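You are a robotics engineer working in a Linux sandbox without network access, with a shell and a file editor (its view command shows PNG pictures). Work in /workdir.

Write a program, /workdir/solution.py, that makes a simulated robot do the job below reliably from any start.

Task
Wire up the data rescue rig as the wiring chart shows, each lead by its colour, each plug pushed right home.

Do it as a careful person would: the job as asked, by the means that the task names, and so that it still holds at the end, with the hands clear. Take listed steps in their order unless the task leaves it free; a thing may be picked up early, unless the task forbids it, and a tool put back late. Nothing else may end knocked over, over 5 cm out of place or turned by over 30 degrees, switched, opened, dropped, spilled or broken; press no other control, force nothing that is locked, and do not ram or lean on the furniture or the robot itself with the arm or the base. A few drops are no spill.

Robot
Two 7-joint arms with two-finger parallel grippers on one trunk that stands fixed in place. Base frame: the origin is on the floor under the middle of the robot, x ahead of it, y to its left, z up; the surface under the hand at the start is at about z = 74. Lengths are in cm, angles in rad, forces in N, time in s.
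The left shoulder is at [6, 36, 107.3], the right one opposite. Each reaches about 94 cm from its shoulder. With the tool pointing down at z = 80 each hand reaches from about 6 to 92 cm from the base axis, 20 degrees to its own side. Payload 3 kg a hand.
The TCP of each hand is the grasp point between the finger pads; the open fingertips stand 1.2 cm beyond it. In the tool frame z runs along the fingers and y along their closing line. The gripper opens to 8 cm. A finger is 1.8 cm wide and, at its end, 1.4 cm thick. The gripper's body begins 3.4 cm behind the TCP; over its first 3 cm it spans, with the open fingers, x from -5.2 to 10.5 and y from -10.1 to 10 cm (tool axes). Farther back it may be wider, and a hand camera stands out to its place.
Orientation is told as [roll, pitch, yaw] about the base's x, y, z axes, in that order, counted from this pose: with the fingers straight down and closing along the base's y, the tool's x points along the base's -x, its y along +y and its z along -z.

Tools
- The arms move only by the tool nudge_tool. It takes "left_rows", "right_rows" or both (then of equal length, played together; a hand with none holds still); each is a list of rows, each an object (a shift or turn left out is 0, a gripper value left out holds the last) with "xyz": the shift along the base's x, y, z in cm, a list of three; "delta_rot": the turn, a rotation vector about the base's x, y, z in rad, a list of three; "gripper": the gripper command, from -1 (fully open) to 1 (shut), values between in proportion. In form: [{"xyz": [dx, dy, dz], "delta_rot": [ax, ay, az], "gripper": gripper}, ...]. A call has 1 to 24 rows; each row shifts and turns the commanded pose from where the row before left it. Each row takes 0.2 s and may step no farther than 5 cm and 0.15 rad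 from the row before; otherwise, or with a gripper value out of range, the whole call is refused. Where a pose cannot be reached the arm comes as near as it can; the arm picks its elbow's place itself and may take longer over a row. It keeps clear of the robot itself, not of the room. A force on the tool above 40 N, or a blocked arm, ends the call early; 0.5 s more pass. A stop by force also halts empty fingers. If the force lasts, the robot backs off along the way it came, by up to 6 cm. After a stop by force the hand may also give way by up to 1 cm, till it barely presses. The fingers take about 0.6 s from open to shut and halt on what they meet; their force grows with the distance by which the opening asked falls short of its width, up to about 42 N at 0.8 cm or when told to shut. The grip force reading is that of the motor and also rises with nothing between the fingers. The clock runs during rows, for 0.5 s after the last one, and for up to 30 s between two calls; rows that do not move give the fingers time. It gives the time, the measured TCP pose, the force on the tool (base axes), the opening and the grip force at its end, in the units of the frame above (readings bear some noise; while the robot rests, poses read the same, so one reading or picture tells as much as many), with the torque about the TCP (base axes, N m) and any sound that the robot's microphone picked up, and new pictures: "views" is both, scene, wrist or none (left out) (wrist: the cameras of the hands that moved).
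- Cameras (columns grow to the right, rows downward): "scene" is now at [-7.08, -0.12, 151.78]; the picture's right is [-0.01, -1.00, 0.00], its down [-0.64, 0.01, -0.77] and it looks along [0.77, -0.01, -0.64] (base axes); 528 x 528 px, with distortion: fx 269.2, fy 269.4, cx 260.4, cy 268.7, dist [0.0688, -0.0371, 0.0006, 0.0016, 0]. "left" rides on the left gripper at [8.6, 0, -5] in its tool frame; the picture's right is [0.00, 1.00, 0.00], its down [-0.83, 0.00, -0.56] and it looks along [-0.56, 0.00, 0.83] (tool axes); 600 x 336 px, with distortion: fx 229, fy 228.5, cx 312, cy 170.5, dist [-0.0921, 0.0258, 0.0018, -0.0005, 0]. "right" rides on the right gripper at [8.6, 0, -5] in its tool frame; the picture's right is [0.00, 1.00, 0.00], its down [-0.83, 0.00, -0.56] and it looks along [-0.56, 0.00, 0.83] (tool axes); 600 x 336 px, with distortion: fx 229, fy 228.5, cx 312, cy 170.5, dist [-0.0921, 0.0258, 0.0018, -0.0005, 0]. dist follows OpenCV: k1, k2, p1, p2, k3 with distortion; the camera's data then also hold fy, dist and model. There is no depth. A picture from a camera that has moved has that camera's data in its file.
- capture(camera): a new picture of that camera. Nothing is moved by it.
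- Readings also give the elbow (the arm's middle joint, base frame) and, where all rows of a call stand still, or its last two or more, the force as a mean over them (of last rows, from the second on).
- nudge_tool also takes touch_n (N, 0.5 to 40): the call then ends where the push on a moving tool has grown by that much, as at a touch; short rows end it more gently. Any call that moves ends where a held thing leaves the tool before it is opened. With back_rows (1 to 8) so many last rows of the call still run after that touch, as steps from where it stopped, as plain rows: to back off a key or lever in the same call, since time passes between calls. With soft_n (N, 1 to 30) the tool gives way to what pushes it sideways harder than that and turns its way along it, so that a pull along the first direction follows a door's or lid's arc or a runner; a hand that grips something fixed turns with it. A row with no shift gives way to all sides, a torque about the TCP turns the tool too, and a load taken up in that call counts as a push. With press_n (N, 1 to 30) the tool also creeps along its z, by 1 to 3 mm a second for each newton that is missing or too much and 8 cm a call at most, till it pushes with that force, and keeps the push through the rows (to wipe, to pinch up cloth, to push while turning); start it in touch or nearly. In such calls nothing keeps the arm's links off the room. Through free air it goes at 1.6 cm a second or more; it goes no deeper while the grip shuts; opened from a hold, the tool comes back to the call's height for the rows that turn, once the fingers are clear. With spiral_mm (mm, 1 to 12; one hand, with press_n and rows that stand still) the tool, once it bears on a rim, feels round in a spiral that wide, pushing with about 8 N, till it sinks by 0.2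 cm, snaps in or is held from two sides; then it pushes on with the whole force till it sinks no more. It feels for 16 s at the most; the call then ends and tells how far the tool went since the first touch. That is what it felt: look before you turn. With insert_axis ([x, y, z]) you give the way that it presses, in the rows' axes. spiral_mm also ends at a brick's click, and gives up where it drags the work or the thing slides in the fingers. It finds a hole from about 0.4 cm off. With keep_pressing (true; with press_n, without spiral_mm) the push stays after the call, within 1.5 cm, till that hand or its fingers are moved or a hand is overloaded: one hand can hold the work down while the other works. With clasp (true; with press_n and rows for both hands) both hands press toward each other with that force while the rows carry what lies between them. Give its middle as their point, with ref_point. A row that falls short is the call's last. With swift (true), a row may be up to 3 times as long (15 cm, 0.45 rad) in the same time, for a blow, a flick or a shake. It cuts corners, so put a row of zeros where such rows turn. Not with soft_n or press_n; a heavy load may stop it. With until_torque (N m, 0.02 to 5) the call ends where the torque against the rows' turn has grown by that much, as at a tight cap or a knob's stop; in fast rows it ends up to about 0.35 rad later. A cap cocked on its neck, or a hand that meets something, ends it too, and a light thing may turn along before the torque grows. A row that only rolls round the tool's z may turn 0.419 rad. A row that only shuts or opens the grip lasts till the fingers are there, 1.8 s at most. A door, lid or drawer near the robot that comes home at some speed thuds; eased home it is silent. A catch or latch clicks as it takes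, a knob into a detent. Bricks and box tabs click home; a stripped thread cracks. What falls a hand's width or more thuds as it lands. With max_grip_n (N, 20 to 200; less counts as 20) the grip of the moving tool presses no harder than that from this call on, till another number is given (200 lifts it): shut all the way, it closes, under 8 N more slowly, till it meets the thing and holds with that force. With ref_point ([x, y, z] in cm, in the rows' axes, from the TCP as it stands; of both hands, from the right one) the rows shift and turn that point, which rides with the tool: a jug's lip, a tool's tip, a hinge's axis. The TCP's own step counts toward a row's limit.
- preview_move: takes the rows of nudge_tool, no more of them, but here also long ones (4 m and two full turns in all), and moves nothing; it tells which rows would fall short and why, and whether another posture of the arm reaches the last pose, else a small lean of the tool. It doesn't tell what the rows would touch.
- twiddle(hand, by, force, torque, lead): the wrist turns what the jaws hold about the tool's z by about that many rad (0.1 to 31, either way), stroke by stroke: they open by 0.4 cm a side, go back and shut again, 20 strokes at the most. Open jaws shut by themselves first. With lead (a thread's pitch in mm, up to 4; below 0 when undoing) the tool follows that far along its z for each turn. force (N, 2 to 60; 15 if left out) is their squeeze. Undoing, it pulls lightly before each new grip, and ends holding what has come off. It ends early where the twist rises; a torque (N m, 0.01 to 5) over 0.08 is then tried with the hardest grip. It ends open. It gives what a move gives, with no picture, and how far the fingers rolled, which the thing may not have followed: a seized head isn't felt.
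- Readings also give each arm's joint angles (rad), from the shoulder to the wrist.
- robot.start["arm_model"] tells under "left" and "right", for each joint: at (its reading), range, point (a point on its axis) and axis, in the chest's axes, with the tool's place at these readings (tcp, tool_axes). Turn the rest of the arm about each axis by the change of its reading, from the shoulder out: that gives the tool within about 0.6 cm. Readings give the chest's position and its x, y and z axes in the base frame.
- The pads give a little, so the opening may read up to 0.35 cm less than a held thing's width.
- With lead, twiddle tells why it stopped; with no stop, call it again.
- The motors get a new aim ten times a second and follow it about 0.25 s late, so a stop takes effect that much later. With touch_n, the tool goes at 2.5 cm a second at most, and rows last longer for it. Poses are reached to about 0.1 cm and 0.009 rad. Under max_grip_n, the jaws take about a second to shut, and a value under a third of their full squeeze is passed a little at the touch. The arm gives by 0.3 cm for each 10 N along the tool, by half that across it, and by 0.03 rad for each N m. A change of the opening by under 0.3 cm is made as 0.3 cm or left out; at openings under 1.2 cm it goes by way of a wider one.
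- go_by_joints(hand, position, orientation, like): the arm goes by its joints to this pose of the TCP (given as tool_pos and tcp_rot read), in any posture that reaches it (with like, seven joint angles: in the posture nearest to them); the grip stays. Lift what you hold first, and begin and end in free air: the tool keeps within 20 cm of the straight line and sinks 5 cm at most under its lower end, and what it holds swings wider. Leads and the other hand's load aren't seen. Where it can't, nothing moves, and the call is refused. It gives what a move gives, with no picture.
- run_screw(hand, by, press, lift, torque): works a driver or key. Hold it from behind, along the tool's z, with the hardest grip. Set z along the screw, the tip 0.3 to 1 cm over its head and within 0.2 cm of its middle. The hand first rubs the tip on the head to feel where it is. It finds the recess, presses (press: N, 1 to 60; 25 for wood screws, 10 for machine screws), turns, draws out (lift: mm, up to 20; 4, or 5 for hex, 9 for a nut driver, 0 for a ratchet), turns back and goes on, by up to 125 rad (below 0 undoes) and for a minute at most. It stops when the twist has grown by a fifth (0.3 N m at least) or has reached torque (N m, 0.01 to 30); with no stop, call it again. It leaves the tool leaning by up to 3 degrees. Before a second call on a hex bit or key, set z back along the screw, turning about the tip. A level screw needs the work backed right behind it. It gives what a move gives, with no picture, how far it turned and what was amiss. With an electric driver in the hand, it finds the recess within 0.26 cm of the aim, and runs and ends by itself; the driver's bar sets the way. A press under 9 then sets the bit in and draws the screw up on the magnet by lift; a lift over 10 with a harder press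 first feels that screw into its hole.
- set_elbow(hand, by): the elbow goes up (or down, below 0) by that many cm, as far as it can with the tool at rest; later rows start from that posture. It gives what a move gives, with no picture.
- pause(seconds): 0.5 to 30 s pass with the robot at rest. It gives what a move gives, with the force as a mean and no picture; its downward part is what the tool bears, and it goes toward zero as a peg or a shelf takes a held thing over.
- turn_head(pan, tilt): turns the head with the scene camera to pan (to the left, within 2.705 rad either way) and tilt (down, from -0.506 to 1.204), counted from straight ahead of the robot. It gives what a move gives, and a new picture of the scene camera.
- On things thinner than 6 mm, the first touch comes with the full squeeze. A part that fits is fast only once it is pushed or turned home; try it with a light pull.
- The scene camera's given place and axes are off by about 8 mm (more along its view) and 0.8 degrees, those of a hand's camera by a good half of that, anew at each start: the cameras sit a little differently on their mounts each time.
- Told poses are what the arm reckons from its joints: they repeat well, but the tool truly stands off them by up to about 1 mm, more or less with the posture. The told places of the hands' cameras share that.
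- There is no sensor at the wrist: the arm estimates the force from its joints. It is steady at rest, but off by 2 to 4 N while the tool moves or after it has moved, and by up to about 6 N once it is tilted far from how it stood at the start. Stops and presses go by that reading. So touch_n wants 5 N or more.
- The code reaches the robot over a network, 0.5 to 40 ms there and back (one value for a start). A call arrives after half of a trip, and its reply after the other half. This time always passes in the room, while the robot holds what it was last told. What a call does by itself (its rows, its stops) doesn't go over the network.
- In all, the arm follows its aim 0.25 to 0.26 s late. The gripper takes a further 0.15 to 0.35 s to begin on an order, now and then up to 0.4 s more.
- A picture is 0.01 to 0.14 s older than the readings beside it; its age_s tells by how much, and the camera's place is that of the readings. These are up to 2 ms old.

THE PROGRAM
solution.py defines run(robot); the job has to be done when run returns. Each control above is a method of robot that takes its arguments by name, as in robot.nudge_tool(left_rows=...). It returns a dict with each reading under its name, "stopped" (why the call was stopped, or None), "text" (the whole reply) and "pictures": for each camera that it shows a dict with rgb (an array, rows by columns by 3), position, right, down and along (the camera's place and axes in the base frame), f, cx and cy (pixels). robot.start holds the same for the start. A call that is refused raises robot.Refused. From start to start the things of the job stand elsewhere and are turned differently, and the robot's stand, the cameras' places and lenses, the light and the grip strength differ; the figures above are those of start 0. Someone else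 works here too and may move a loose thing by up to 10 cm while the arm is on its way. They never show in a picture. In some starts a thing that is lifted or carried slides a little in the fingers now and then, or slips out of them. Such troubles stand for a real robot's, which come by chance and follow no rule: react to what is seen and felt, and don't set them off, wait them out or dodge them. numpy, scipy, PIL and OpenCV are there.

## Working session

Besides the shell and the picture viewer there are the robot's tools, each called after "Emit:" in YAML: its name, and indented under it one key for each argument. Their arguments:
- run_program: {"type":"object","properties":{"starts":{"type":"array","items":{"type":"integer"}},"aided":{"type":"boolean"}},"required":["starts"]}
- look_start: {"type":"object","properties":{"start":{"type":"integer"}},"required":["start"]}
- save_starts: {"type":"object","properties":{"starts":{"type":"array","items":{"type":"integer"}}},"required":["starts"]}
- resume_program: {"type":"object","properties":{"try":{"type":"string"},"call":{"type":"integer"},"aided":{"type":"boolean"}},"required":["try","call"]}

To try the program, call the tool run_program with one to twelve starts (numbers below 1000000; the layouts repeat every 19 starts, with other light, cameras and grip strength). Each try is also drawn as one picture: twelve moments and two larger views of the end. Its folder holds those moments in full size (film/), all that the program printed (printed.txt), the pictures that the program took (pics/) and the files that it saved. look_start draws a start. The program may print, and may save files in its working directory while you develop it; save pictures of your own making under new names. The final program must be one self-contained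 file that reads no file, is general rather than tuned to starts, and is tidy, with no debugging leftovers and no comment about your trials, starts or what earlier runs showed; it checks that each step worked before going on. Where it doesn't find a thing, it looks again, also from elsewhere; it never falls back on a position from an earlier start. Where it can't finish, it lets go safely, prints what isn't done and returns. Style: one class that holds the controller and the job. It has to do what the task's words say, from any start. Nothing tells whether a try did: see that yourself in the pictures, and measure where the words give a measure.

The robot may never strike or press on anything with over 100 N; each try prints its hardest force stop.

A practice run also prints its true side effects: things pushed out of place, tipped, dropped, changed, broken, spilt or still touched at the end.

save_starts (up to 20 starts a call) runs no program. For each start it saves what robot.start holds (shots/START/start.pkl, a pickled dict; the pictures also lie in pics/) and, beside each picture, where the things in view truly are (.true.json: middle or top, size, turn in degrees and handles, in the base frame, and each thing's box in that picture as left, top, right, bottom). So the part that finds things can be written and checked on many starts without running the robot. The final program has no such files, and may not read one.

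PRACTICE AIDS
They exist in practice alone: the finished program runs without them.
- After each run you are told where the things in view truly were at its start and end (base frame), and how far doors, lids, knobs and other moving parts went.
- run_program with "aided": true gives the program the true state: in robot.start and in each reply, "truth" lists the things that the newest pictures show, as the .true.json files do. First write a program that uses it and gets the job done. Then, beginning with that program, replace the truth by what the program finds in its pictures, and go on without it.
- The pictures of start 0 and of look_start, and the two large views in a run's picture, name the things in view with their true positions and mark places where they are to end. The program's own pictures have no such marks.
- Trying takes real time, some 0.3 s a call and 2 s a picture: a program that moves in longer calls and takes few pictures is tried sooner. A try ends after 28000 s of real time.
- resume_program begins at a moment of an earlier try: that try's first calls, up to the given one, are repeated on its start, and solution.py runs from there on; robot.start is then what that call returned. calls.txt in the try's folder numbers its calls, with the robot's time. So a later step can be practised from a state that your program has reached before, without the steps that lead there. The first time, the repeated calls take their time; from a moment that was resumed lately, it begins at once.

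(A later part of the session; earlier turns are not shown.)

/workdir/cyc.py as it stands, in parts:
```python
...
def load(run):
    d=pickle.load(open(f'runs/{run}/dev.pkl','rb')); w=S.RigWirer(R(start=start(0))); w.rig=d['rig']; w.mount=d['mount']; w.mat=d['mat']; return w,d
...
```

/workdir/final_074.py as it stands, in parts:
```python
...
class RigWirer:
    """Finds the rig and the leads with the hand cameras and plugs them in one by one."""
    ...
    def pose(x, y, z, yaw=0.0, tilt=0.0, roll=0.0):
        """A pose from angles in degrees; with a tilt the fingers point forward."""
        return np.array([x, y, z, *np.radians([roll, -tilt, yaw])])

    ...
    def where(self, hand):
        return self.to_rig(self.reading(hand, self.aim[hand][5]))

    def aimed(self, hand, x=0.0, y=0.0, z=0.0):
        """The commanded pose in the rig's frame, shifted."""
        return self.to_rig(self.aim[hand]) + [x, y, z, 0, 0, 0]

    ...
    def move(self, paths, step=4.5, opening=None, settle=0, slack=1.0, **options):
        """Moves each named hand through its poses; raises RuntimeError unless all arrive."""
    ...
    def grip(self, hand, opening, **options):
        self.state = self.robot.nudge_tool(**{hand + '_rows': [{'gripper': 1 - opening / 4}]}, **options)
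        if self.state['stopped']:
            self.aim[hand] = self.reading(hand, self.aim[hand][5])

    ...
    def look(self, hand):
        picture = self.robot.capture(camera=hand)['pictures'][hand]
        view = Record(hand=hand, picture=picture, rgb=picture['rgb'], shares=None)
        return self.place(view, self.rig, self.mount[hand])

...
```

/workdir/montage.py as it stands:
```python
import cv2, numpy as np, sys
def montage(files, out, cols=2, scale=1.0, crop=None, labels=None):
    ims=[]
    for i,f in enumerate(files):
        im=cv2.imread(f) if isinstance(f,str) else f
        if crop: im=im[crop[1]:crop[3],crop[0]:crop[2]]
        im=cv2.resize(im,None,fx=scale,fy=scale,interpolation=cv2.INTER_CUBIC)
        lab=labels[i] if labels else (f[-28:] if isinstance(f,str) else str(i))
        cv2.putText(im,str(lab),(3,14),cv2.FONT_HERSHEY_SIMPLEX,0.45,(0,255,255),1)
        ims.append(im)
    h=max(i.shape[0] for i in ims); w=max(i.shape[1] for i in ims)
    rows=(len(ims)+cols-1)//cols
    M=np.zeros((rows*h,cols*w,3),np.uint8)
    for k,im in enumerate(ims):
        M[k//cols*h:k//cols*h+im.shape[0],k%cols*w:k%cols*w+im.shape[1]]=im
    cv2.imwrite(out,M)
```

```bash
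cd /workdir; python - <<'E'
from montage import montage
r='runs/075_start1092/pics/'
montage([r+x for x in ['021_left.png','022_right.png','025_left.png','026_right.png','041_left.png','042_right.png','045_left.png','046_right.png']],'v/a.png',cols=2)
E
for r in 025_start85 035_start104 051_start123 055_start1016 068_start1035; do echo $r; tail -1 runs/$r/printed.txt | cut -c1-200; grep -m2 PLAN runs/$r/log.txt | cut -c1-330; done
```

```text
025_start85
 0:c-b 1:g-r. 2:g-y. 3:g-r. 4:g-y. 5:g-b. 6:c-b 7:g-b. 8:r-g 9:d-g. 10:g-g! 11:g-g! 12:c-g 13:g-g. p-0.00 p0.01 p-0.01 p-0.07 p0.05 p0.09 p0.03 p0.05
  PLAN carry blue [-25.2   13.16   0.6    0.     0.   132.25] cost 6.0 {'hand': 'right', 'pose': array([-21.54,   9.07,   1.31,   0.  ,  -4.  , 136.91]), 'opening': 1.5, 'width': 0.4, 'path': array([-15.53,  13.37,   1.61,   0.  ,  -4.  ,  91.67])}
  PLAN grasp red [ -16.81   -5.37    0.6     0.      0.   -115.27] cost 0.5 {'socket': 'dock 12 V', 'hand': 'left', 'gap': 0.42, 'draw': None, 'covered': np.False_}
035_start104
 0:c-b 1:g-r. 2:g-y. 3:g-y. 4:g-b. 5:c-b 6:g-b. 7:c-r 8:g-r. 9:r-g 10:d-g. 11:c-g 12:g-g. p-0.04 p0.04 p0.06 p0.04 p0.02 p0.06 p0.10 p0.03
  PLAN carry blue [-25.26  13.1    0.6    0.     0.   132.99] cost 5.9 {'hand': 'right', 'pose': array([-21.51,   9.08,   1.31,   0.  ,  -4.  , 132.99]), 'opening': 1.5, 'width': 0.4, 'path': array([-15.53,  13.3 ,   1.61,   0.  ,  -4.  ,  91.67])}
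  PLAN grasp red [ -16.86   -5.33    0.6     0.      0.   -113.67] cost 0.5 {'socket': 'dock 12 V', 'hand': 'left', 'gap': 0.42, 'draw': None, 'covered': np.False_}
051_start123
 0:c-b 1:g-y. 2:g-y. 3:g-b. 4:g-bT0.99. 5:r-g 6:d-g. 7:c-g 8:g-g. 9:r-r 10:d-r. 11:g-r. p0.01 p0.01 p0.00 p0.07 p0.08 p0.03 p-0.03 p0.04
  PLAN carry blue [-25.36  12.72   0.5    0.     0.   142.32] cost 5.7 {'hand': 'right', 'pose': array([-21.85,   9.47,   1.31,   0.  ,  -4.  , 132.32]), 'opening': 1.5, 'width': 0.4, 'path': array([-13.8 ,   0.93,   1.61,   0.  ,  -4.  ,  86.46])}
  PLAN grasp yellow [-17.1   33.55   0.6    0.     0.    87.53] cost 1.0 {'socket': 'supply 19 V', 'hand': 'left', 'gap': 0.15, 'draw': None, 'covered': np.False_}
055_start1016
 0:c-b 1:g-r. 2:g-y. 3:g-y. 4:c-r 5:g-r. 6:c-b 7:d-b. 8:r-g 9:d-g. 10:c-g 11:g-g. 12:r-b 13:r-b 14:c-b 15:c-b 16:c-b 17:g-b.! p-0.02 p-0.04 p0.06 p0.04 p-0.03 p0.03 p0.02 p0.02
  PLAN carry blue [-25.13  12.61   0.6    0.     0.   140.44] cost 5.7 {'hand': 'right', 'pose': array([-21.83,   9.56,   1.31,   0.  ,  -4.  , 133.44]), 'opening': 1.5, 'width': 0.4, 'path': array([-13.82,   0.82,   1.61,   0.  ,  -4.  ,  86.23])}
  PLAN grasp red [-14.45  -6.     0.6    0.     0.   -99.15] cost 0.2 {'socket': 'dock 12 V', 'hand': 'left', 'gap': 0.15, 'draw': None, 'covered': np.False_}
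068_start1035
 0:c-b 1:g-r. 2:g-y. 3:g-y. 4:g-bT1.03. 5:g-b. 6:r-r 7:g-r. 8:r-g 9:d-g. 10:c-g 11:g-g. p0.08 p-0.04 p0.03 p-0.03 p0.03 p0.01 p-0.05 p-0.03
  PLAN carry blue [-25.24  12.72   0.5    0.     0.   136.77] cost 5.8 {'hand': 'right', 'pose': array([-21.74,   9.43,   1.31,   0.  ,  -4.  , 136.77]), 'opening': 1.5, 'width': 0.4, 'path': array([-13.77,   0.92,   1.61,   0.  ,  -4.  ,  86.74])}
  PLAN grasp red [ -13.16   -5.17    0.6     0.      0.   -118.27] cost 0.8 {'socket': 'dock 12 V', 'hand': 'left', 'gap': 0.42, 'draw': None, 'covered': np.False_}
```

View /workdir/v/a.png

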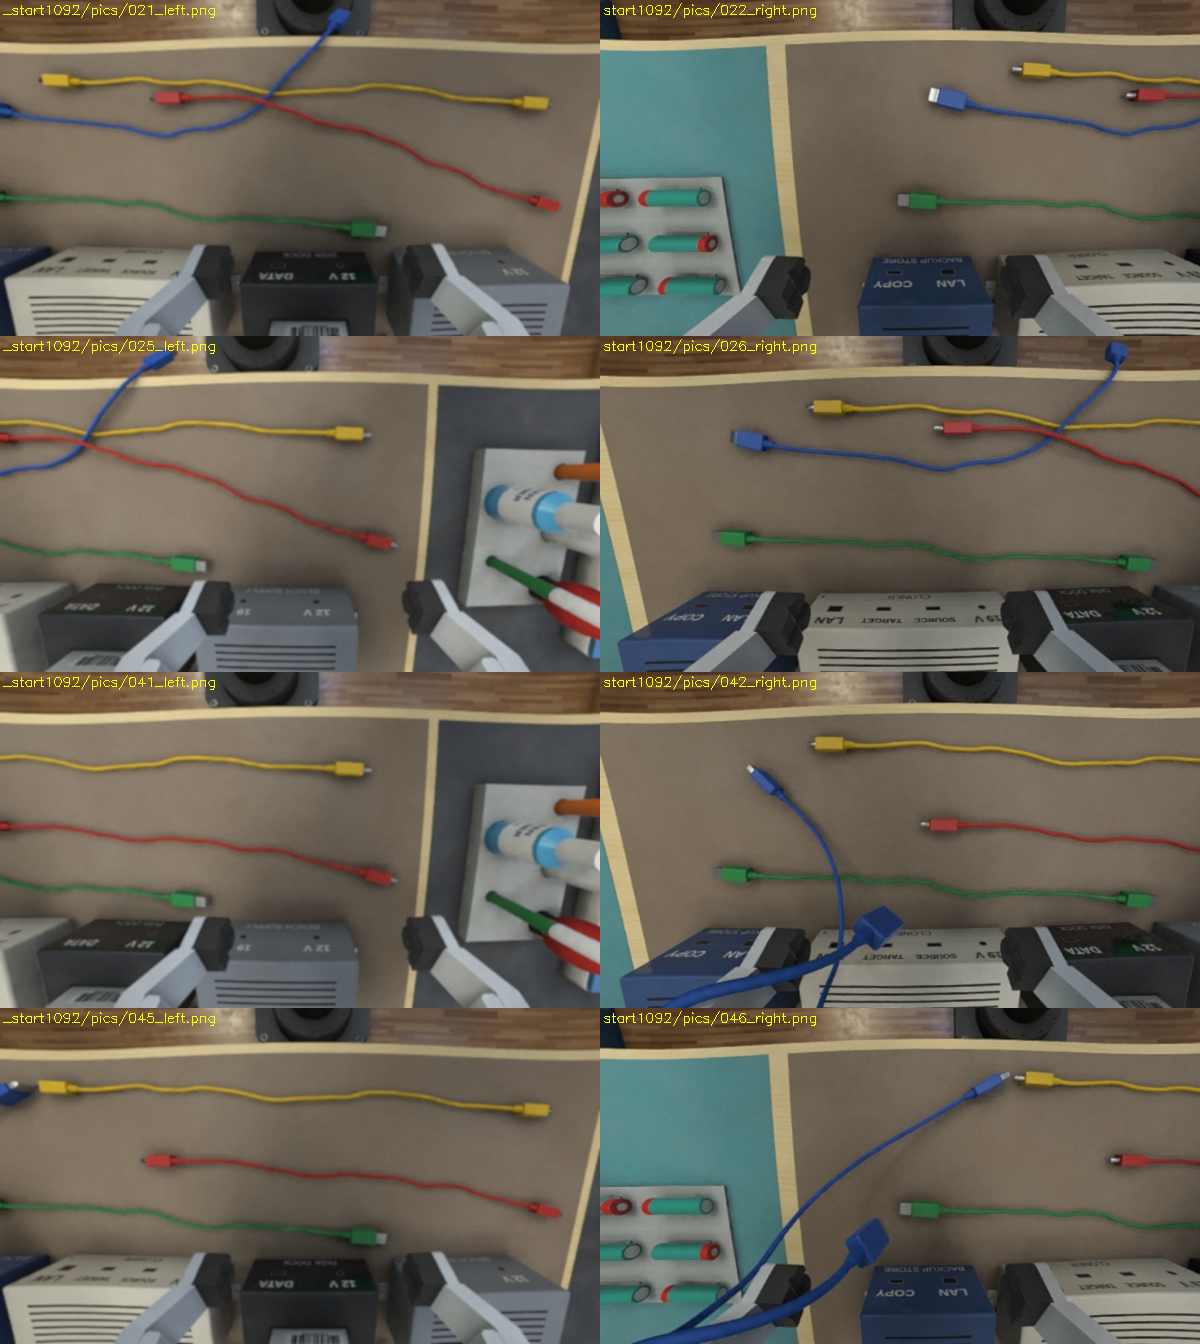

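```bash
cd /workdir; cat > solution.py <<'E'
def run(robot):
    s = robot.start
    print(s['stopped'], s['right_tool_pos'], s['right_tcp_rot'], s['right_wrist_force'], s['right_grip_width'])
    robot.capture(camera='right')
    robot.capture(camera='scene')
E
```

```text
(no output)
```

Emit:
resume_program:
  try: "075_start1092"
  call: 28

```text
start 1092: the program ran to its end; ended at 34 s after 2 calls; force stops 0; side effects: dr blue lead is still touched; picture: runs/076_start1092/film.png
truly, at the start (base frame, cm): red lead middle [50.9, 6.2, 74.5]; red plug middle [57.8, 27.1, 74.6], turned -15.0 degrees; red plug middle [46.3, -15.1, 74.6], turned 180.0 degrees; yellow lead middle [45.3, -1.9, 74.3]; yellow plug middle [46.5, 23.6, 74.6], turned -3.0 degrees; yellow plug middle [44.1, -27.4, 74.6], turned 177.0 degrees; blue lead middle [47.2, -14.4, 74.3]; blue plug middle [37.6, 2.7, 72.3], turned 66.0 degrees; blue plug middle [47.0, -35.5, 74.5], turned 167.0 degrees; green lead middle [58.8, -16.5, 74.3]; green plug middle [60.6, 5.7, 74.6], turned -5.0 degrees; green plug middle [57.0, -38.6, 74.6], turned 175.0 degrees; cleaning pen middle [59.9, 39.7, 80.3], turned -90.0 degrees; screen cleaner middle [53.3, 39.7, 79.6], turned -90.0 degrees; soft brush middle [50.0, 46.3, 79.9], turned -90.0 degrees; swab tube middle [56.6, 46.3, 79.7], turned -90.0 degrees
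truly, at the end (base frame, cm): red lead middle [50.9, 6.2, 74.5]; red plug middle [57.8, 27.1, 74.6], turned -15.0 degrees; red plug middle [46.3, -15.1, 74.6], turned 180.0 degrees; yellow lead middle [45.3, -1.9, 74.3]; yellow plug middle [46.5, 23.6, 74.6], turned -3.0 degrees; yellow plug middle [44.1, -27.4, 74.6], turned 177.0 degrees; blue lead middle [47.2, -14.4, 74.3]; blue plug middle [37.7, 2.7, 72.2], turned 64.0 degrees; blue plug middle [47.0, -35.5, 74.5], turned 167.0 degrees; green lead middle [58.8, -16.5, 74.3]; green plug middle [60.6, 5.7, 74.6], turned -5.0 degrees; green plug middle [57.0, -38.6, 74.6], turned 175.0 degrees; soft brush middle [50.0, 46.3, 79.9], turned -90.0 degrees; swab tube middle [56.6, 46.3, 79.7], turned -90.0 degrees; screen cleaner middle [53.3, 39.7, 79.6], turned -90.0 degrees; cleaning pen middle [59.9, 39.7, 80.3], turned -90.0 degrees
None [42.01, -0.78, 75.38] [0.0, -0.071, 2.375] [0.8, 0.8, -0.6] 0.27
```

Emit:
resume_program:
  try: "075_start1092"
  call: 29

```text
start 1092: the program ran to its end; ended at 45 s after 2 calls; force stops 0; side effects: dr red lead is still touched; dr blue lead is still touched; picture: runs/077_start1092/film.png
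truly, at the start (base frame, cm): red lead middle [50.9, 6.2, 74.5]; red plug middle [57.8, 27.1, 74.6], turned -15.0 degrees; red plug middle [46.3, -15.1, 74.6], turned 180.0 degrees; yellow lead middle [45.3, -1.9, 74.3]; yellow plug middle [46.5, 23.6, 74.6], turned -3.0 degrees; yellow plug middle [44.1, -27.4, 74.6], turned 177.0 degrees; blue lead middle [47.2, -14.4, 74.3]; blue plug middle [37.6, 2.7, 72.3], turned 66.0 degrees; blue plug middle [47.0, -35.5, 74.5], turned 167.0 degrees; green lead middle [58.8, -16.5, 74.3]; green plug middle [60.6, 5.7, 74.6], turned -5.0 degrees; green plug middle [57.0, -38.6, 74.6], turned 175.0 degrees; cleaning pen middle [59.9, 39.7, 80.3], turned -90.0 degrees; screen cleaner middle [53.3, 39.7, 79.6], turned -90.0 degrees; soft brush middle [50.0, 46.3, 79.9], turned -90.0 degrees; swab tube middle [56.6, 46.3, 79.7], turned -90.0 degrees
truly, at the end (base frame, cm): red lead middle [53.0, 5.7, 74.3]; red plug middle [57.8, 27.1, 74.6], turned -15.0 degrees; red plug middle [47.2, -15.0, 74.7], turned 141.0 degrees; yellow lead middle [45.3, -1.9, 74.3]; yellow plug middle [46.5, 23.6, 74.6], turned -3.0 degrees; yellow plug middle [44.1, -27.4, 74.6], turned 177.0 degrees; blue lead middle [50.2, -17.6, 74.8]; blue plug middle [50.4, -5.9, 74.9], turned 80.0 degrees; blue plug middle [49.9, -35.4, 74.5], turned 0.0 degrees; green lead middle [58.8, -16.5, 74.3]; green plug middle [60.6, 5.7, 74.6], turned -5.0 degrees; green plug middle [57.0, -38.6, 74.6], turned 175.0 degrees; soft brush middle [50.0, 46.3, 79.9], turned -90.0 degrees; swab tube middle [56.6, 46.3, 79.7], turned -90.0 degrees; screen cleaner middle [53.3, 39.7, 79.6], turned -90.0 degrees; wiring chart middle [86.7, -10.7, 87.3], turned -86.0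 degrees
None [49.54, -12.21, 75.91] [0.003, -0.071, 1.512] [-1.2, -2.0, 5.1] 0.27
```

Emit:
resume_program:
  try: "075_start1092"
  call: 30

```text
start 1092: the program ran to its end; ended at 47 s after 2 calls; force stops 0; side effects: dr red lead is still touched; dr blue lead is still touched; picture: runs/078_start1092/film.png
truly, at the start (base frame, cm): red lead middle [50.9, 6.2, 74.5]; red plug middle [57.8, 27.1, 74.6], turned -15.0 degrees; red plug middle [46.3, -15.1, 74.6], turned 180.0 degrees; yellow lead middle [45.3, -1.9, 74.3]; yellow plug middle [46.5, 23.6, 74.6], turned -3.0 degrees; yellow plug middle [44.1, -27.4, 74.6], turned 177.0 degrees; blue lead middle [47.2, -14.4, 74.3]; blue plug middle [37.6, 2.7, 72.3], turned 66.0 degrees; blue plug middle [47.0, -35.5, 74.5], turned 167.0 degrees; green lead middle [58.8, -16.5, 74.3]; green plug middle [60.6, 5.7, 74.6], turned -5.0 degrees; green plug middle [57.0, -38.6, 74.6], turned 175.0 degrees; cleaning pen middle [59.9, 39.7, 80.3], turned -90.0 degrees; screen cleaner middle [53.3, 39.7, 79.6], turned -90.0 degrees; soft brush middle [50.0, 46.3, 79.9], turned -90.0 degrees; swab tube middle [56.6, 46.3, 79.7], turned -90.0 degrees
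truly, at the end (base frame, cm): red lead middle [53.0, 5.6, 74.3]; red plug middle [57.8, 27.1, 74.6], turned -15.0 degrees; red plug middle [46.7, -15.1, 74.6], turned 148.0 degrees; yellow lead middle [45.3, -1.9, 74.3]; yellow plug middle [46.5, 23.6, 74.6], turned -3.0 degrees; yellow plug middle [44.1, -27.4, 74.6], turned 177.0 degrees; blue lead middle [50.1, -17.4, 74.9]; blue plug middle [46.9, -7.0, 75.1], turned 113.0 degrees; blue plug middle [49.9, -35.3, 74.5], turned 1.0 degrees; green lead middle [58.8, -16.5, 74.3]; green plug middle [60.6, 5.7, 74.6], turned -5.0 degrees; green plug middle [57.0, -38.6, 74.6], turned 175.0 degrees; soft brush middle [50.0, 46.3, 79.9], turned -90.0 degrees; swab tube middle [56.6, 46.3, 79.7], turned -90.0 degrees; screen cleaner middle [53.3, 39.7, 79.6], turned -90.0 degrees; wiring chart middle [86.7, -10.7, 87.3], turned -86.0 degrees
None [49.53, -12.22, 76.08] [0.004, -0.073, 1.511] [0.9, -1.1, -1.2] 1.77
```

Emit:
resume_program:
  try: "075_start1092"
  call: 31

```text
start 1092: the program ran to its end; ended at 49 s after 2 calls; force stops 0; side effects: dr blue lead is still touched; picture: runs/079_start1092/film.png
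truly, at the start (base frame, cm): red lead middle [50.9, 6.2, 74.5]; red plug middle [57.8, 27.1, 74.6], turned -15.0 degrees; red plug middle [46.3, -15.1, 74.6], turned 180.0 degrees; yellow lead middle [45.3, -1.9, 74.3]; yellow plug middle [46.5, 23.6, 74.6], turned -3.0 degrees; yellow plug middle [44.1, -27.4, 74.6], turned 177.0 degrees; blue lead middle [47.2, -14.4, 74.3]; blue plug middle [37.6, 2.7, 72.3], turned 66.0 degrees; blue plug middle [47.0, -35.5, 74.5], turned 167.0 degrees; green lead middle [58.8, -16.5, 74.3]; green plug middle [60.6, 5.7, 74.6], turned -5.0 degrees; green plug middle [57.0, -38.6, 74.6], turned 175.0 degrees; cleaning pen middle [59.9, 39.7, 80.3], turned -90.0 degrees; screen cleaner middle [53.3, 39.7, 79.6], turned -90.0 degrees; soft brush middle [50.0, 46.3, 79.9], turned -90.0 degrees; swab tube middle [56.6, 46.3, 79.7], turned -90.0 degrees
truly, at the end (base frame, cm): red lead middle [53.0, 5.6, 74.3]; red plug middle [57.8, 27.1, 74.6], turned -15.0 degrees; red plug middle [46.9, -15.1, 74.6], turned 146.0 degrees; yellow lead middle [45.3, -1.9, 74.3]; yellow plug middle [46.5, 23.6, 74.6], turned -3.0 degrees; yellow plug middle [44.1, -27.4, 74.6], turned 177.0 degrees; blue lead middle [50.0, -16.8, 75.8]; blue plug middle [46.9, -5.9, 75.8], turned 84.0 degrees; blue plug middle [49.9, -35.3, 74.5], turned 1.0 degrees; green lead middle [58.8, -16.5, 74.3]; green plug middle [60.6, 5.7, 74.6], turned -5.0 degrees; green plug middle [57.0, -38.6, 74.6], turned 175.0 degrees; soft brush middle [50.0, 46.3, 79.9], turned -90.0 degrees; swab tube middle [56.6, 46.3, 79.7], turned -90.0 degrees; screen cleaner middle [53.3, 39.7, 79.6], turned -90.0 degrees; cleaning pen middle [59.9, 39.7, 80.3], turned -90.0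 degrees
None [47.56, -9.34, 77.47] [0.003, -0.073, 1.512] [-0.1, 0.5, -1.4] 1.77
```

Emit:
resume_program:
  try: "075_start1092"
  call: 32

```text
start 1092: the program ran to its end; ended at 51 s after 2 calls; force stops 0; side effects: dr blue lead is still touched; picture: runs/080_start1092/film.png
truly, at the start (base frame, cm): red lead middle [50.9, 6.2, 74.5]; red plug middle [57.8, 27.1, 74.6], turned -15.0 degrees; red plug middle [46.3, -15.1, 74.6], turned 180.0 degrees; yellow lead middle [45.3, -1.9, 74.3]; yellow plug middle [46.5, 23.6, 74.6], turned -3.0 degrees; yellow plug middle [44.1, -27.4, 74.6], turned 177.0 degrees; blue lead middle [47.2, -14.4, 74.3]; blue plug middle [37.6, 2.7, 72.3], turned 66.0 degrees; blue plug middle [47.0, -35.5, 74.5], turned 167.0 degrees; green lead middle [58.8, -16.5, 74.3]; green plug middle [60.6, 5.7, 74.6], turned -5.0 degrees; green plug middle [57.0, -38.6, 74.6], turned 175.0 degrees; cleaning pen middle [59.9, 39.7, 80.3], turned -90.0 degrees; screen cleaner middle [53.3, 39.7, 79.6], turned -90.0 degrees; soft brush middle [50.0, 46.3, 79.9], turned -90.0 degrees; swab tube middle [56.6, 46.3, 79.7], turned -90.0 degrees
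truly, at the end (base frame, cm): red lead middle [54.2, 5.4, 74.3]; red plug middle [57.8, 27.1, 74.6], turned -14.0 degrees; red plug middle [52.1, -16.6, 74.7], turned 178.0 degrees; yellow lead middle [45.3, -1.9, 74.3]; yellow plug middle [46.5, 23.6, 74.6], turned -3.0 degrees; yellow plug middle [44.1, -27.4, 74.6], turned 177.0 degrees; blue lead middle [50.9, -16.3, 82.8]; blue plug middle [46.8, -9.1, 85.4], turned 89.0 degrees; blue plug middle [48.4, -33.3, 74.8], turned -178.0 degrees; green lead middle [58.8, -16.5, 74.3]; green plug middle [60.6, 5.7, 74.6], turned -5.0 degrees; green plug middle [57.0, -38.6, 74.6], turned 175.0 degrees; soft brush middle [50.0, 46.3, 79.9], turned -90.0 degrees; swab tube middle [56.6, 46.3, 79.7], turned -90.0 degrees; screen cleaner middle [53.3, 39.7, 79.6], turned -90.0 degrees; cleaning pen middle [59.9, 39.7, 80.3], turned -90.0 degrees
None [47.52, -9.33, 90.02] [0.003, -0.073, 1.512] [0.5, -0.4, -1.8] 1.77
```

```bash
cd /workdir; python - <<'E'
from montage import montage
import glob
fs=[sorted(glob.glob(f'runs/{r:03d}_start1092/pics/*right.png'))[-1] for r in range(76,81)]
print(fs)
montage(fs,'v/a.png',cols=2,labels=['28 gripped','29 carried','30 opened','31 shed','32 risen'])
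E
```

```text
['runs/076_start1092/pics/035_right.png', 'runs/077_start1092/pics/037_right.png', 'runs/078_start1092/pics/038_right.png', 'runs/079_start1092/pics/039_right.png', 'runs/080_start1092/pics/041_right.png']
```

View /workdir/v/a.png

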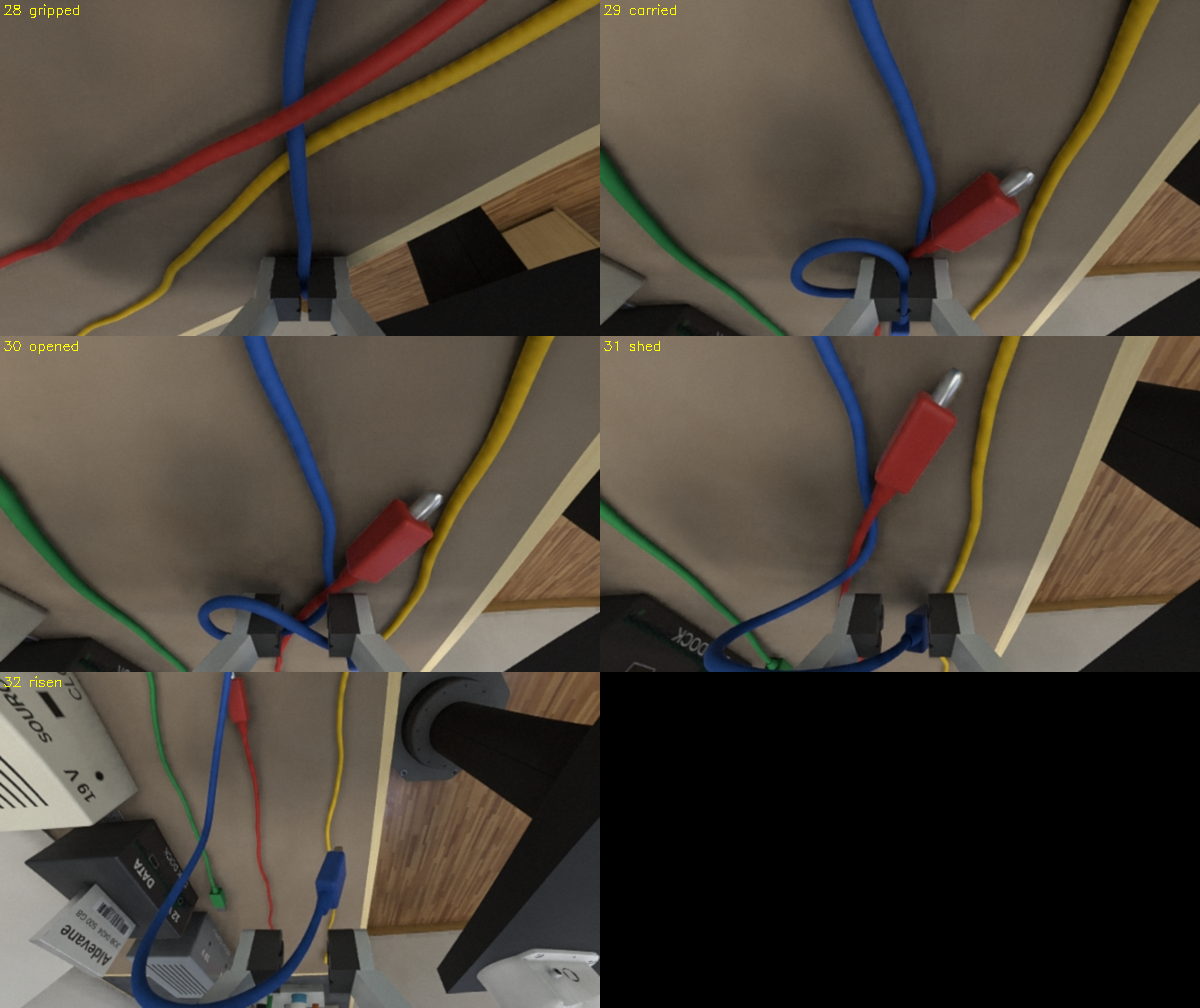

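```bash
cd /workdir; cat > x3.py <<'E'


def run(robot):
    w = RigWirer(robot); w.rig = np.array([63.6, -10.0, 0.0])
    print(w.where('right'), w.where('left'))
    now = w.where('right')
    # left hand looks at the right hand's fingers from the left side
    w.move({'left': [w.pose(now[0], now[1] + 24, 17, -90, 50)]}, opening=8.0, settle=1)
    w.look('left')
    w.grip('right', 8.0); w.move({'right': [w.aimed('right')]}, settle=3)
    w.look('left'); w.look('right')
    w.move({'left': [w.pose(now[0], now[1] + 13, 14, -90, 70)]}, opening=8.0, settle=1)
    w.look('left')
E
cat final_074.py x3.py > solution.py
```

```text
(no output)
```

Emit:
resume_program:
  try: "075_start1092"
  call: 32

```text
start 1092: the program ran to its end; ended at 59 s after 8 calls; force stops 0; side effects: dr blue lead is still touched; picture: runs/081_start1092/film.png
truly, at the start (base frame, cm): red lead middle [50.9, 6.2, 74.5]; red plug middle [57.8, 27.1, 74.6], turned -15.0 degrees; red plug middle [46.3, -15.1, 74.6], turned 180.0 degrees; yellow lead middle [45.3, -1.9, 74.3]; yellow plug middle [46.5, 23.6, 74.6], turned -3.0 degrees; yellow plug middle [44.1, -27.4, 74.6], turned 177.0 degrees; blue lead middle [47.2, -14.4, 74.3]; blue plug middle [37.6, 2.7, 72.3], turned 66.0 degrees; blue plug middle [47.0, -35.5, 74.5], turned 167.0 degrees; green lead middle [58.8, -16.5, 74.3]; green plug middle [60.6, 5.7, 74.6], turned -5.0 degrees; green plug middle [57.0, -38.6, 74.6], turned 175.0 degrees; cleaning pen middle [59.9, 39.7, 80.3], turned -90.0 degrees; screen cleaner middle [53.3, 39.7, 79.6], turned -90.0 degrees; soft brush middle [50.0, 46.3, 79.9], turned -90.0 degrees; swab tube middle [56.6, 46.3, 79.7], turned -90.0 degrees
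truly, at the end (base frame, cm): red lead middle [54.2, 5.4, 74.3]; red plug middle [57.8, 27.1, 74.6], turned -14.0 degrees; red plug middle [52.1, -16.6, 74.6], turned 179.0 degrees; yellow lead middle [45.3, -1.9, 74.3]; yellow plug middle [46.5, 23.6, 74.6], turned -3.0 degrees; yellow plug middle [44.1, -27.4, 74.6], turned 177.0 degrees; blue lead middle [52.8, -16.5, 82.5]; blue plug middle [49.2, -9.7, 85.1], turned 91.0 degrees; blue plug middle [48.5, -33.3, 74.8], turned 176.0 degrees; green lead middle [58.8, -16.5, 74.3]; green plug middle [60.6, 5.7, 74.6], turned -5.0 degrees; green plug middle [57.0, -38.6, 74.6], turned 175.0 degrees; screen cleaner middle [53.3, 39.7, 79.6], turned -90.0 degrees; cleaning pen middle [59.9, 39.7, 80.3], turned -90.0 degrees; wiring chart middle [86.7, -10.7, 87.3], turned -86.0 degrees; soft brush middle [50.0, 46.3, 79.9], turned -90.0 degrees
[-1.608e+01  6.700e-01  1.602e+01  3.000e-03 -7.300e-02  1.512e+00] [-2.665e+01  6.704e+01  2.997e+01  2.000e-03 -2.000e-03  2.000e-03]
```

```bash
cd /workdir; python - <<'E'
from montage import montage
import glob
fs=sorted(glob.glob(f'runs/081_start1092/pics/*.png'))[-4:]
print(fs)
montage(fs,'v/a.png',cols=2,scale=1.2)
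E
```

```text
['runs/081_start1092/pics/042_left.png', 'runs/081_start1092/pics/046_left.png', 'runs/081_start1092/pics/047_right.png', 'runs/081_start1092/pics/049_left.png']
```

View /workdir/v/a.png

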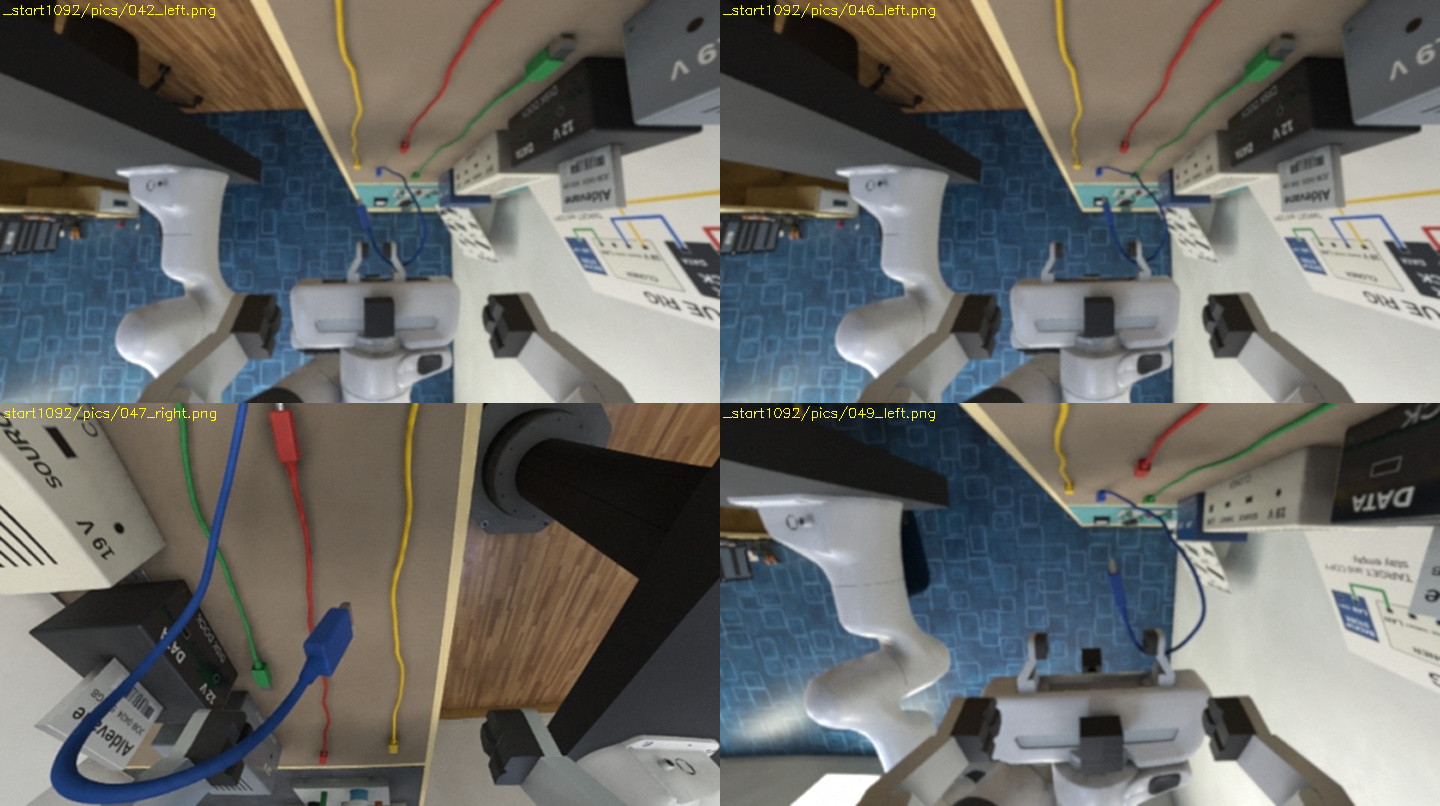

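```bash
cd /workdir; python - <<'E'
import cv2,numpy as np
a=cv2.imread('runs/081_start1092/pics/049_left.png')[120:260,290:430]
b=cv2.imread('runs/081_start1092/pics/047_right.png')[156:336,20:320]
a=cv2.resize(a,None,fx=5,fy=5,interpolation=cv2.INTER_CUBIC); b=cv2.resize(b,None,fx=3,fy=3,interpolation=cv2.INTER_CUBIC)
M=np.zeros((700,1600,3),np.uint8); M[:,:700]=a; M[:540,700:]=b
cv2.imwrite('v/a.png',np.clip(M*1.3,0,255).astype(np.uint8))
E
```

```text
(no output)
```

View /workdir/v/a.png

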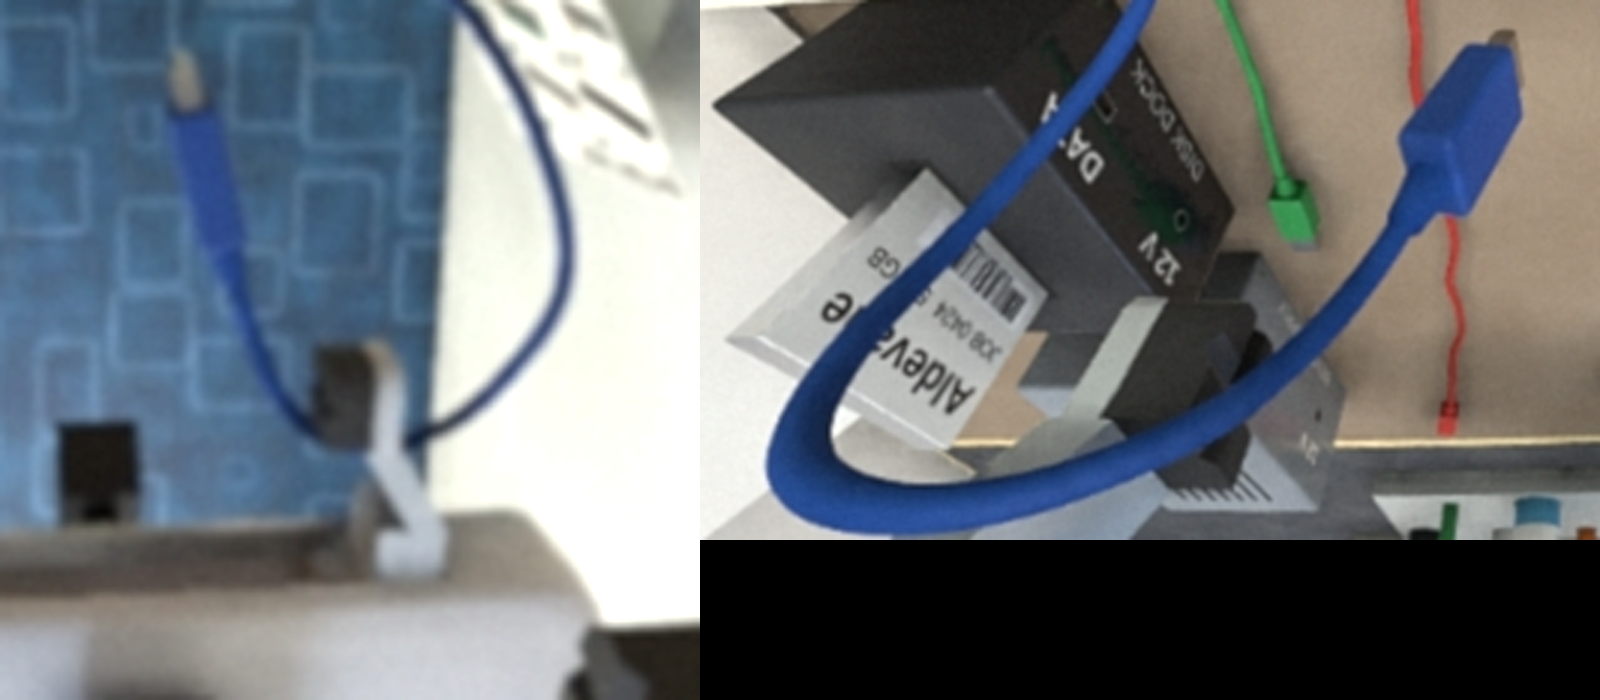

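```bash
cd /workdir; cat runs/081_start1092/pics/047_right.json | head -c 700; echo; python - <<'E'
import json,cv2,numpy as np
from scipy.spatial.transform import Rotation as R
d='runs/081_start1092/pics/'
def cam(n):
    j=json.load(open(d+n+'.json')); return j
A=cam('047_right'); B=cam('049_left')
def ray(j,px):
    K=np.array([[j['f'],0,j['cx']],[0,j['fy'],j['cy']],[0,0,1]])
    p=cv2.undistortPoints(np.array(px,float).reshape(-1,1,2),K,np.array(j['dist'])).reshape(-1,2)
    v=p[:,:1]*j['right']+p[:,1:]*np.array(j['down'])+j['along']
    return np.array(j['position']),v/np.linalg.norm(v,axis=1,keepdims=True)
# polyline of cord in both zooms
r=np.array([(1470,130),(1410,220),(1350,310),(1280,370),(1200,425),(1100,470),(1000,500),(900,510),(830,495),(798,455),(810,400),(860,325),(920,265),(1000,190),(1070,110),(1135,10)],float)
r=(r-[700,0])/3+[20,156]
l=np.array([(205,175),(235,280),(262,360),(290,410),(315,435),(360,450),(410,440),(470,410),(520,360),(555,310),(568,260),(555,170),(520,85),(465,0)],float)/5+[290,120]
t=np.linspace(0,len(l)-1,400); l=np.c_[np.interp(t,range(len(l)),l[:,0]),np.interp(t,range(len(l)),l[:,1])]
oa,va=ray(A,r); ob,vb=ray(B,l)
tcp=np.array([47.52,-9.33,90.02]); ax=R.from_euler('xyz',[0.003,-0.073,1.512]).as_matrix()
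for v in va:
    n=np.cross(v,vb); dist=(ob-oa)@n.T/np.linalg.norm(n,axis=1)
    out=[]
    for k in np.where(np.diff(np.sign(dist))!=0)[0].tolist() or [abs(dist).argmin()]:
        s=np.linalg.lstsq(np.c_[v,-vb[k]],ob-oa,rcond=None)[0]
        out.append((((oa+s[0]*v)-tcp)@ax).round(1).tolist()+[int(k)])
    print(out)
E
```

```text
{"position": [47.02, -18.32, 94.34], "right": [-0.9982, 0.06, 0.0043], "down": [0.0496, 0.7817, 0.6217], "along": [0.0339, 0.6207, -0.7832], "f": 229.0, "cx": 312.0, "cy": 170.5, "fy": 228.5, "dist": [-0.0921, 0.0258, 0.0018, -0.0005, 0], "model": "radial", "age_s": 0.029}
[[-0.5, -1.9, -4.3, 5]]
[[-0.5, -2.6, -2.2, 37], [6.0, -4.6, -7.8, 379]]
[[-0.4, -3.1, -0.6, 68], [6.3, -5.7, -5.2, 307]]
[[-0.6, -3.7, 0.4, 96], [4.0, -5.8, -2.2, 227]]
[[-0.2, -4.7, 0.9, 142], [0.7, -5.2, 0.5, 166]]
[[-0.8, -5.2, 1.8, 153]]
[[-1.7, -5.5, 2.4, 153]]
[[-2.4, -5.7, 2.8, 153]]
[[-3.0, -5.9, 2.8, 153]]
[[-3.4, -5.9, 2.8, 149], [-3.2, -6.1, 2.7, 157]]
[[-4.4, -5.1, 2.8, 120], [-2.5, -7.3, 1.9, 193]]
[[-4.8, -4.7, 2.5, 98], [-1.9, -8.3, 0.7, 224]]
[[-5.0, -4.5, 2.2, 85], [-1.4, -8.8, -0.5, 250]]
[[-5.1, -4.2, 1.7, 72], [-0.9, -9.2, -2.3, 296]]
[[-5.4, -3.9, 1.1, 57], [-1.2, -9.0, -4.0, 329]]
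[[-5.8, -3.7, 0.3, 44], [-2.1, -8.4, -5.9, 366]]
```

```bash
cd /workdir; cat > x3.py <<'E'


def run(robot):
    w = RigWirer(robot); w.rig = np.array([63.6, -10.0, 0.0]); h = 'right'
    now = w.where(h)
    w.grip(h, 8.0); w.look(h)
    w.move({h: [w.pose(-13, now[1], 14)]}, step=2, settle=2); w.look(h)
    for roll in (-25, -40, -55):
        w.move({h: [w.pose(-13, now[1], 13, roll=roll)]}, step=2, settle=4); w.look(h); print(w.where(h).round(2), w.state[h + '_joint angles'])
    w.move({h: [w.pose(-13, now[1], 16)]}, step=2, settle=2); w.look(h)
E
cat final_074.py x3.py > solution.py; cat > last.py <<'E'
import sys,glob
from montage import montage
fs=[]
for a in sys.argv[1:]:
    r,n=a.split(':'); fs+=sorted(glob.glob(f'runs/{r}_*/pics/*.png'))[-int(n):]
montage(fs,'v/a.png',cols=3,scale=0.75)
E
```

```text
(no output)
```

Emit:
resume_program:
  try: "075_start1092"
  call: 32

```text
start 1092: the program ran to its end; ended at 64 s after 12 calls; force stops 0; side effects: none; picture: runs/082_start1092/film.png
truly, at the start (base frame, cm): red lead middle [50.9, 6.2, 74.5]; red plug middle [57.8, 27.1, 74.6], turned -15.0 degrees; red plug middle [46.3, -15.1, 74.6], turned 180.0 degrees; yellow lead middle [45.3, -1.9, 74.3]; yellow plug middle [46.5, 23.6, 74.6], turned -3.0 degrees; yellow plug middle [44.1, -27.4, 74.6], turned 177.0 degrees; blue lead middle [47.2, -14.4, 74.3]; blue plug middle [37.6, 2.7, 72.3], turned 66.0 degrees; blue plug middle [47.0, -35.5, 74.5], turned 167.0 degrees; green lead middle [58.8, -16.5, 74.3]; green plug middle [60.6, 5.7, 74.6], turned -5.0 degrees; green plug middle [57.0, -38.6, 74.6], turned 175.0 degrees; cleaning pen middle [59.9, 39.7, 80.3], turned -90.0 degrees; screen cleaner middle [53.3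, 39.7, 79.6], turned -90.0 degrees; soft brush middle [50.0, 46.3, 79.9], turned -90.0 degrees; swab tube middle [56.6, 46.3, 79.7], turned -90.0 degrees
truly, at the end (base frame, cm): red lead middle [54.2, 5.4, 74.3]; red plug middle [57.8, 27.1, 74.6], turned -14.0 degrees; red plug middle [52.1, -16.6, 74.6], turned 179.0 degrees; yellow lead middle [45.3, -1.9, 74.3]; yellow plug middle [46.5, 23.6, 74.6], turned -3.0 degrees; yellow plug middle [44.1, -27.4, 74.6], turned 177.0 degrees; blue lead middle [51.1, -15.6, 74.8]; blue plug middle [43.6, -14.6, 75.0], turned 167.0 degrees; blue plug middle [47.1, -33.3, 74.5], turned 149.0 degrees; green lead middle [58.8, -16.5, 74.3]; green plug middle [60.6, 5.7, 74.6], turned -5.0 degrees; green plug middle [57.0, -38.6, 74.6], turned 175.0 degrees; soft brush middle [50.0, 46.3, 79.9], turned -90.0 degrees; swab tube middle [56.6, 46.3, 79.7], turned -90.0 degrees; screen cleaner middle [53.3, 39.7, 79.6], turned -90.0 degrees; wiring chart middle [86.7, -10.7, 87.3], turned -86.0 degrees
[-12.89   0.64  13.04  -0.44   0.    -0.  ] [0.789, 0.365, -0.159, 2.121, -0.356, 0.962, 0.883]
[-12.87   0.63  13.    -0.7    0.    -0.  ] [0.873, 0.48, -0.18, 1.972, -0.464, 1.223, 0.977]
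[-12.88   0.67  13.    -0.96  -0.    -0.  ] [0.944, 0.62, -0.199, 1.817, -0.539, 1.475, 1.018]
```

```bash
cd /workdir; python last.py 082:6; grep -l "Not done" runs/05[0-9]_*/printed.txt runs/03[0-9]_*/printed.txt runs/025*/printed.txt | head; tail -n 2 $(grep -l "Not done" runs/052_*/printed.txt) | cut -c1-300
```

```text
runs/052_start1011/printed.txt
runs/056_start1013/printed.txt
runs/057_start1024/printed.txt
runs/059_start1004/printed.txt
runs/030_start93/printed.txt
runs/031_start85/printed.txt
runs/032_start77/printed.txt
runs/033_start77/printed.txt
runs/034_start77/printed.txt
runs/035_start96/printed.txt
Not done: yellow into supply 19 V, yellow into cloner 19 V
 0:g-r. 1:d-y. 2:c-r 3:g-y. 4:c-r 5:c-r 6:B-b 7:g-b. 8:g-r. 9:c-g 10:d-g. 11:g-gT1.31. 12:c-b L1.00 13:c-y 14:c-y! 15:c-y 16:c-y! 17:c-y! 18:c-y 19:c-y! 20:c-y! 21:c-y! 22:c-y! A0.08 23:c-y! 24:c-y! L1.00 25:c-y 26:g-b! 27:c-y 28:c-y 29:c-y 30:c-y 31:c-y 32:c-y 33:c-y 34:c-y 35:c-y 36:c-y 37:g-b. 38
```

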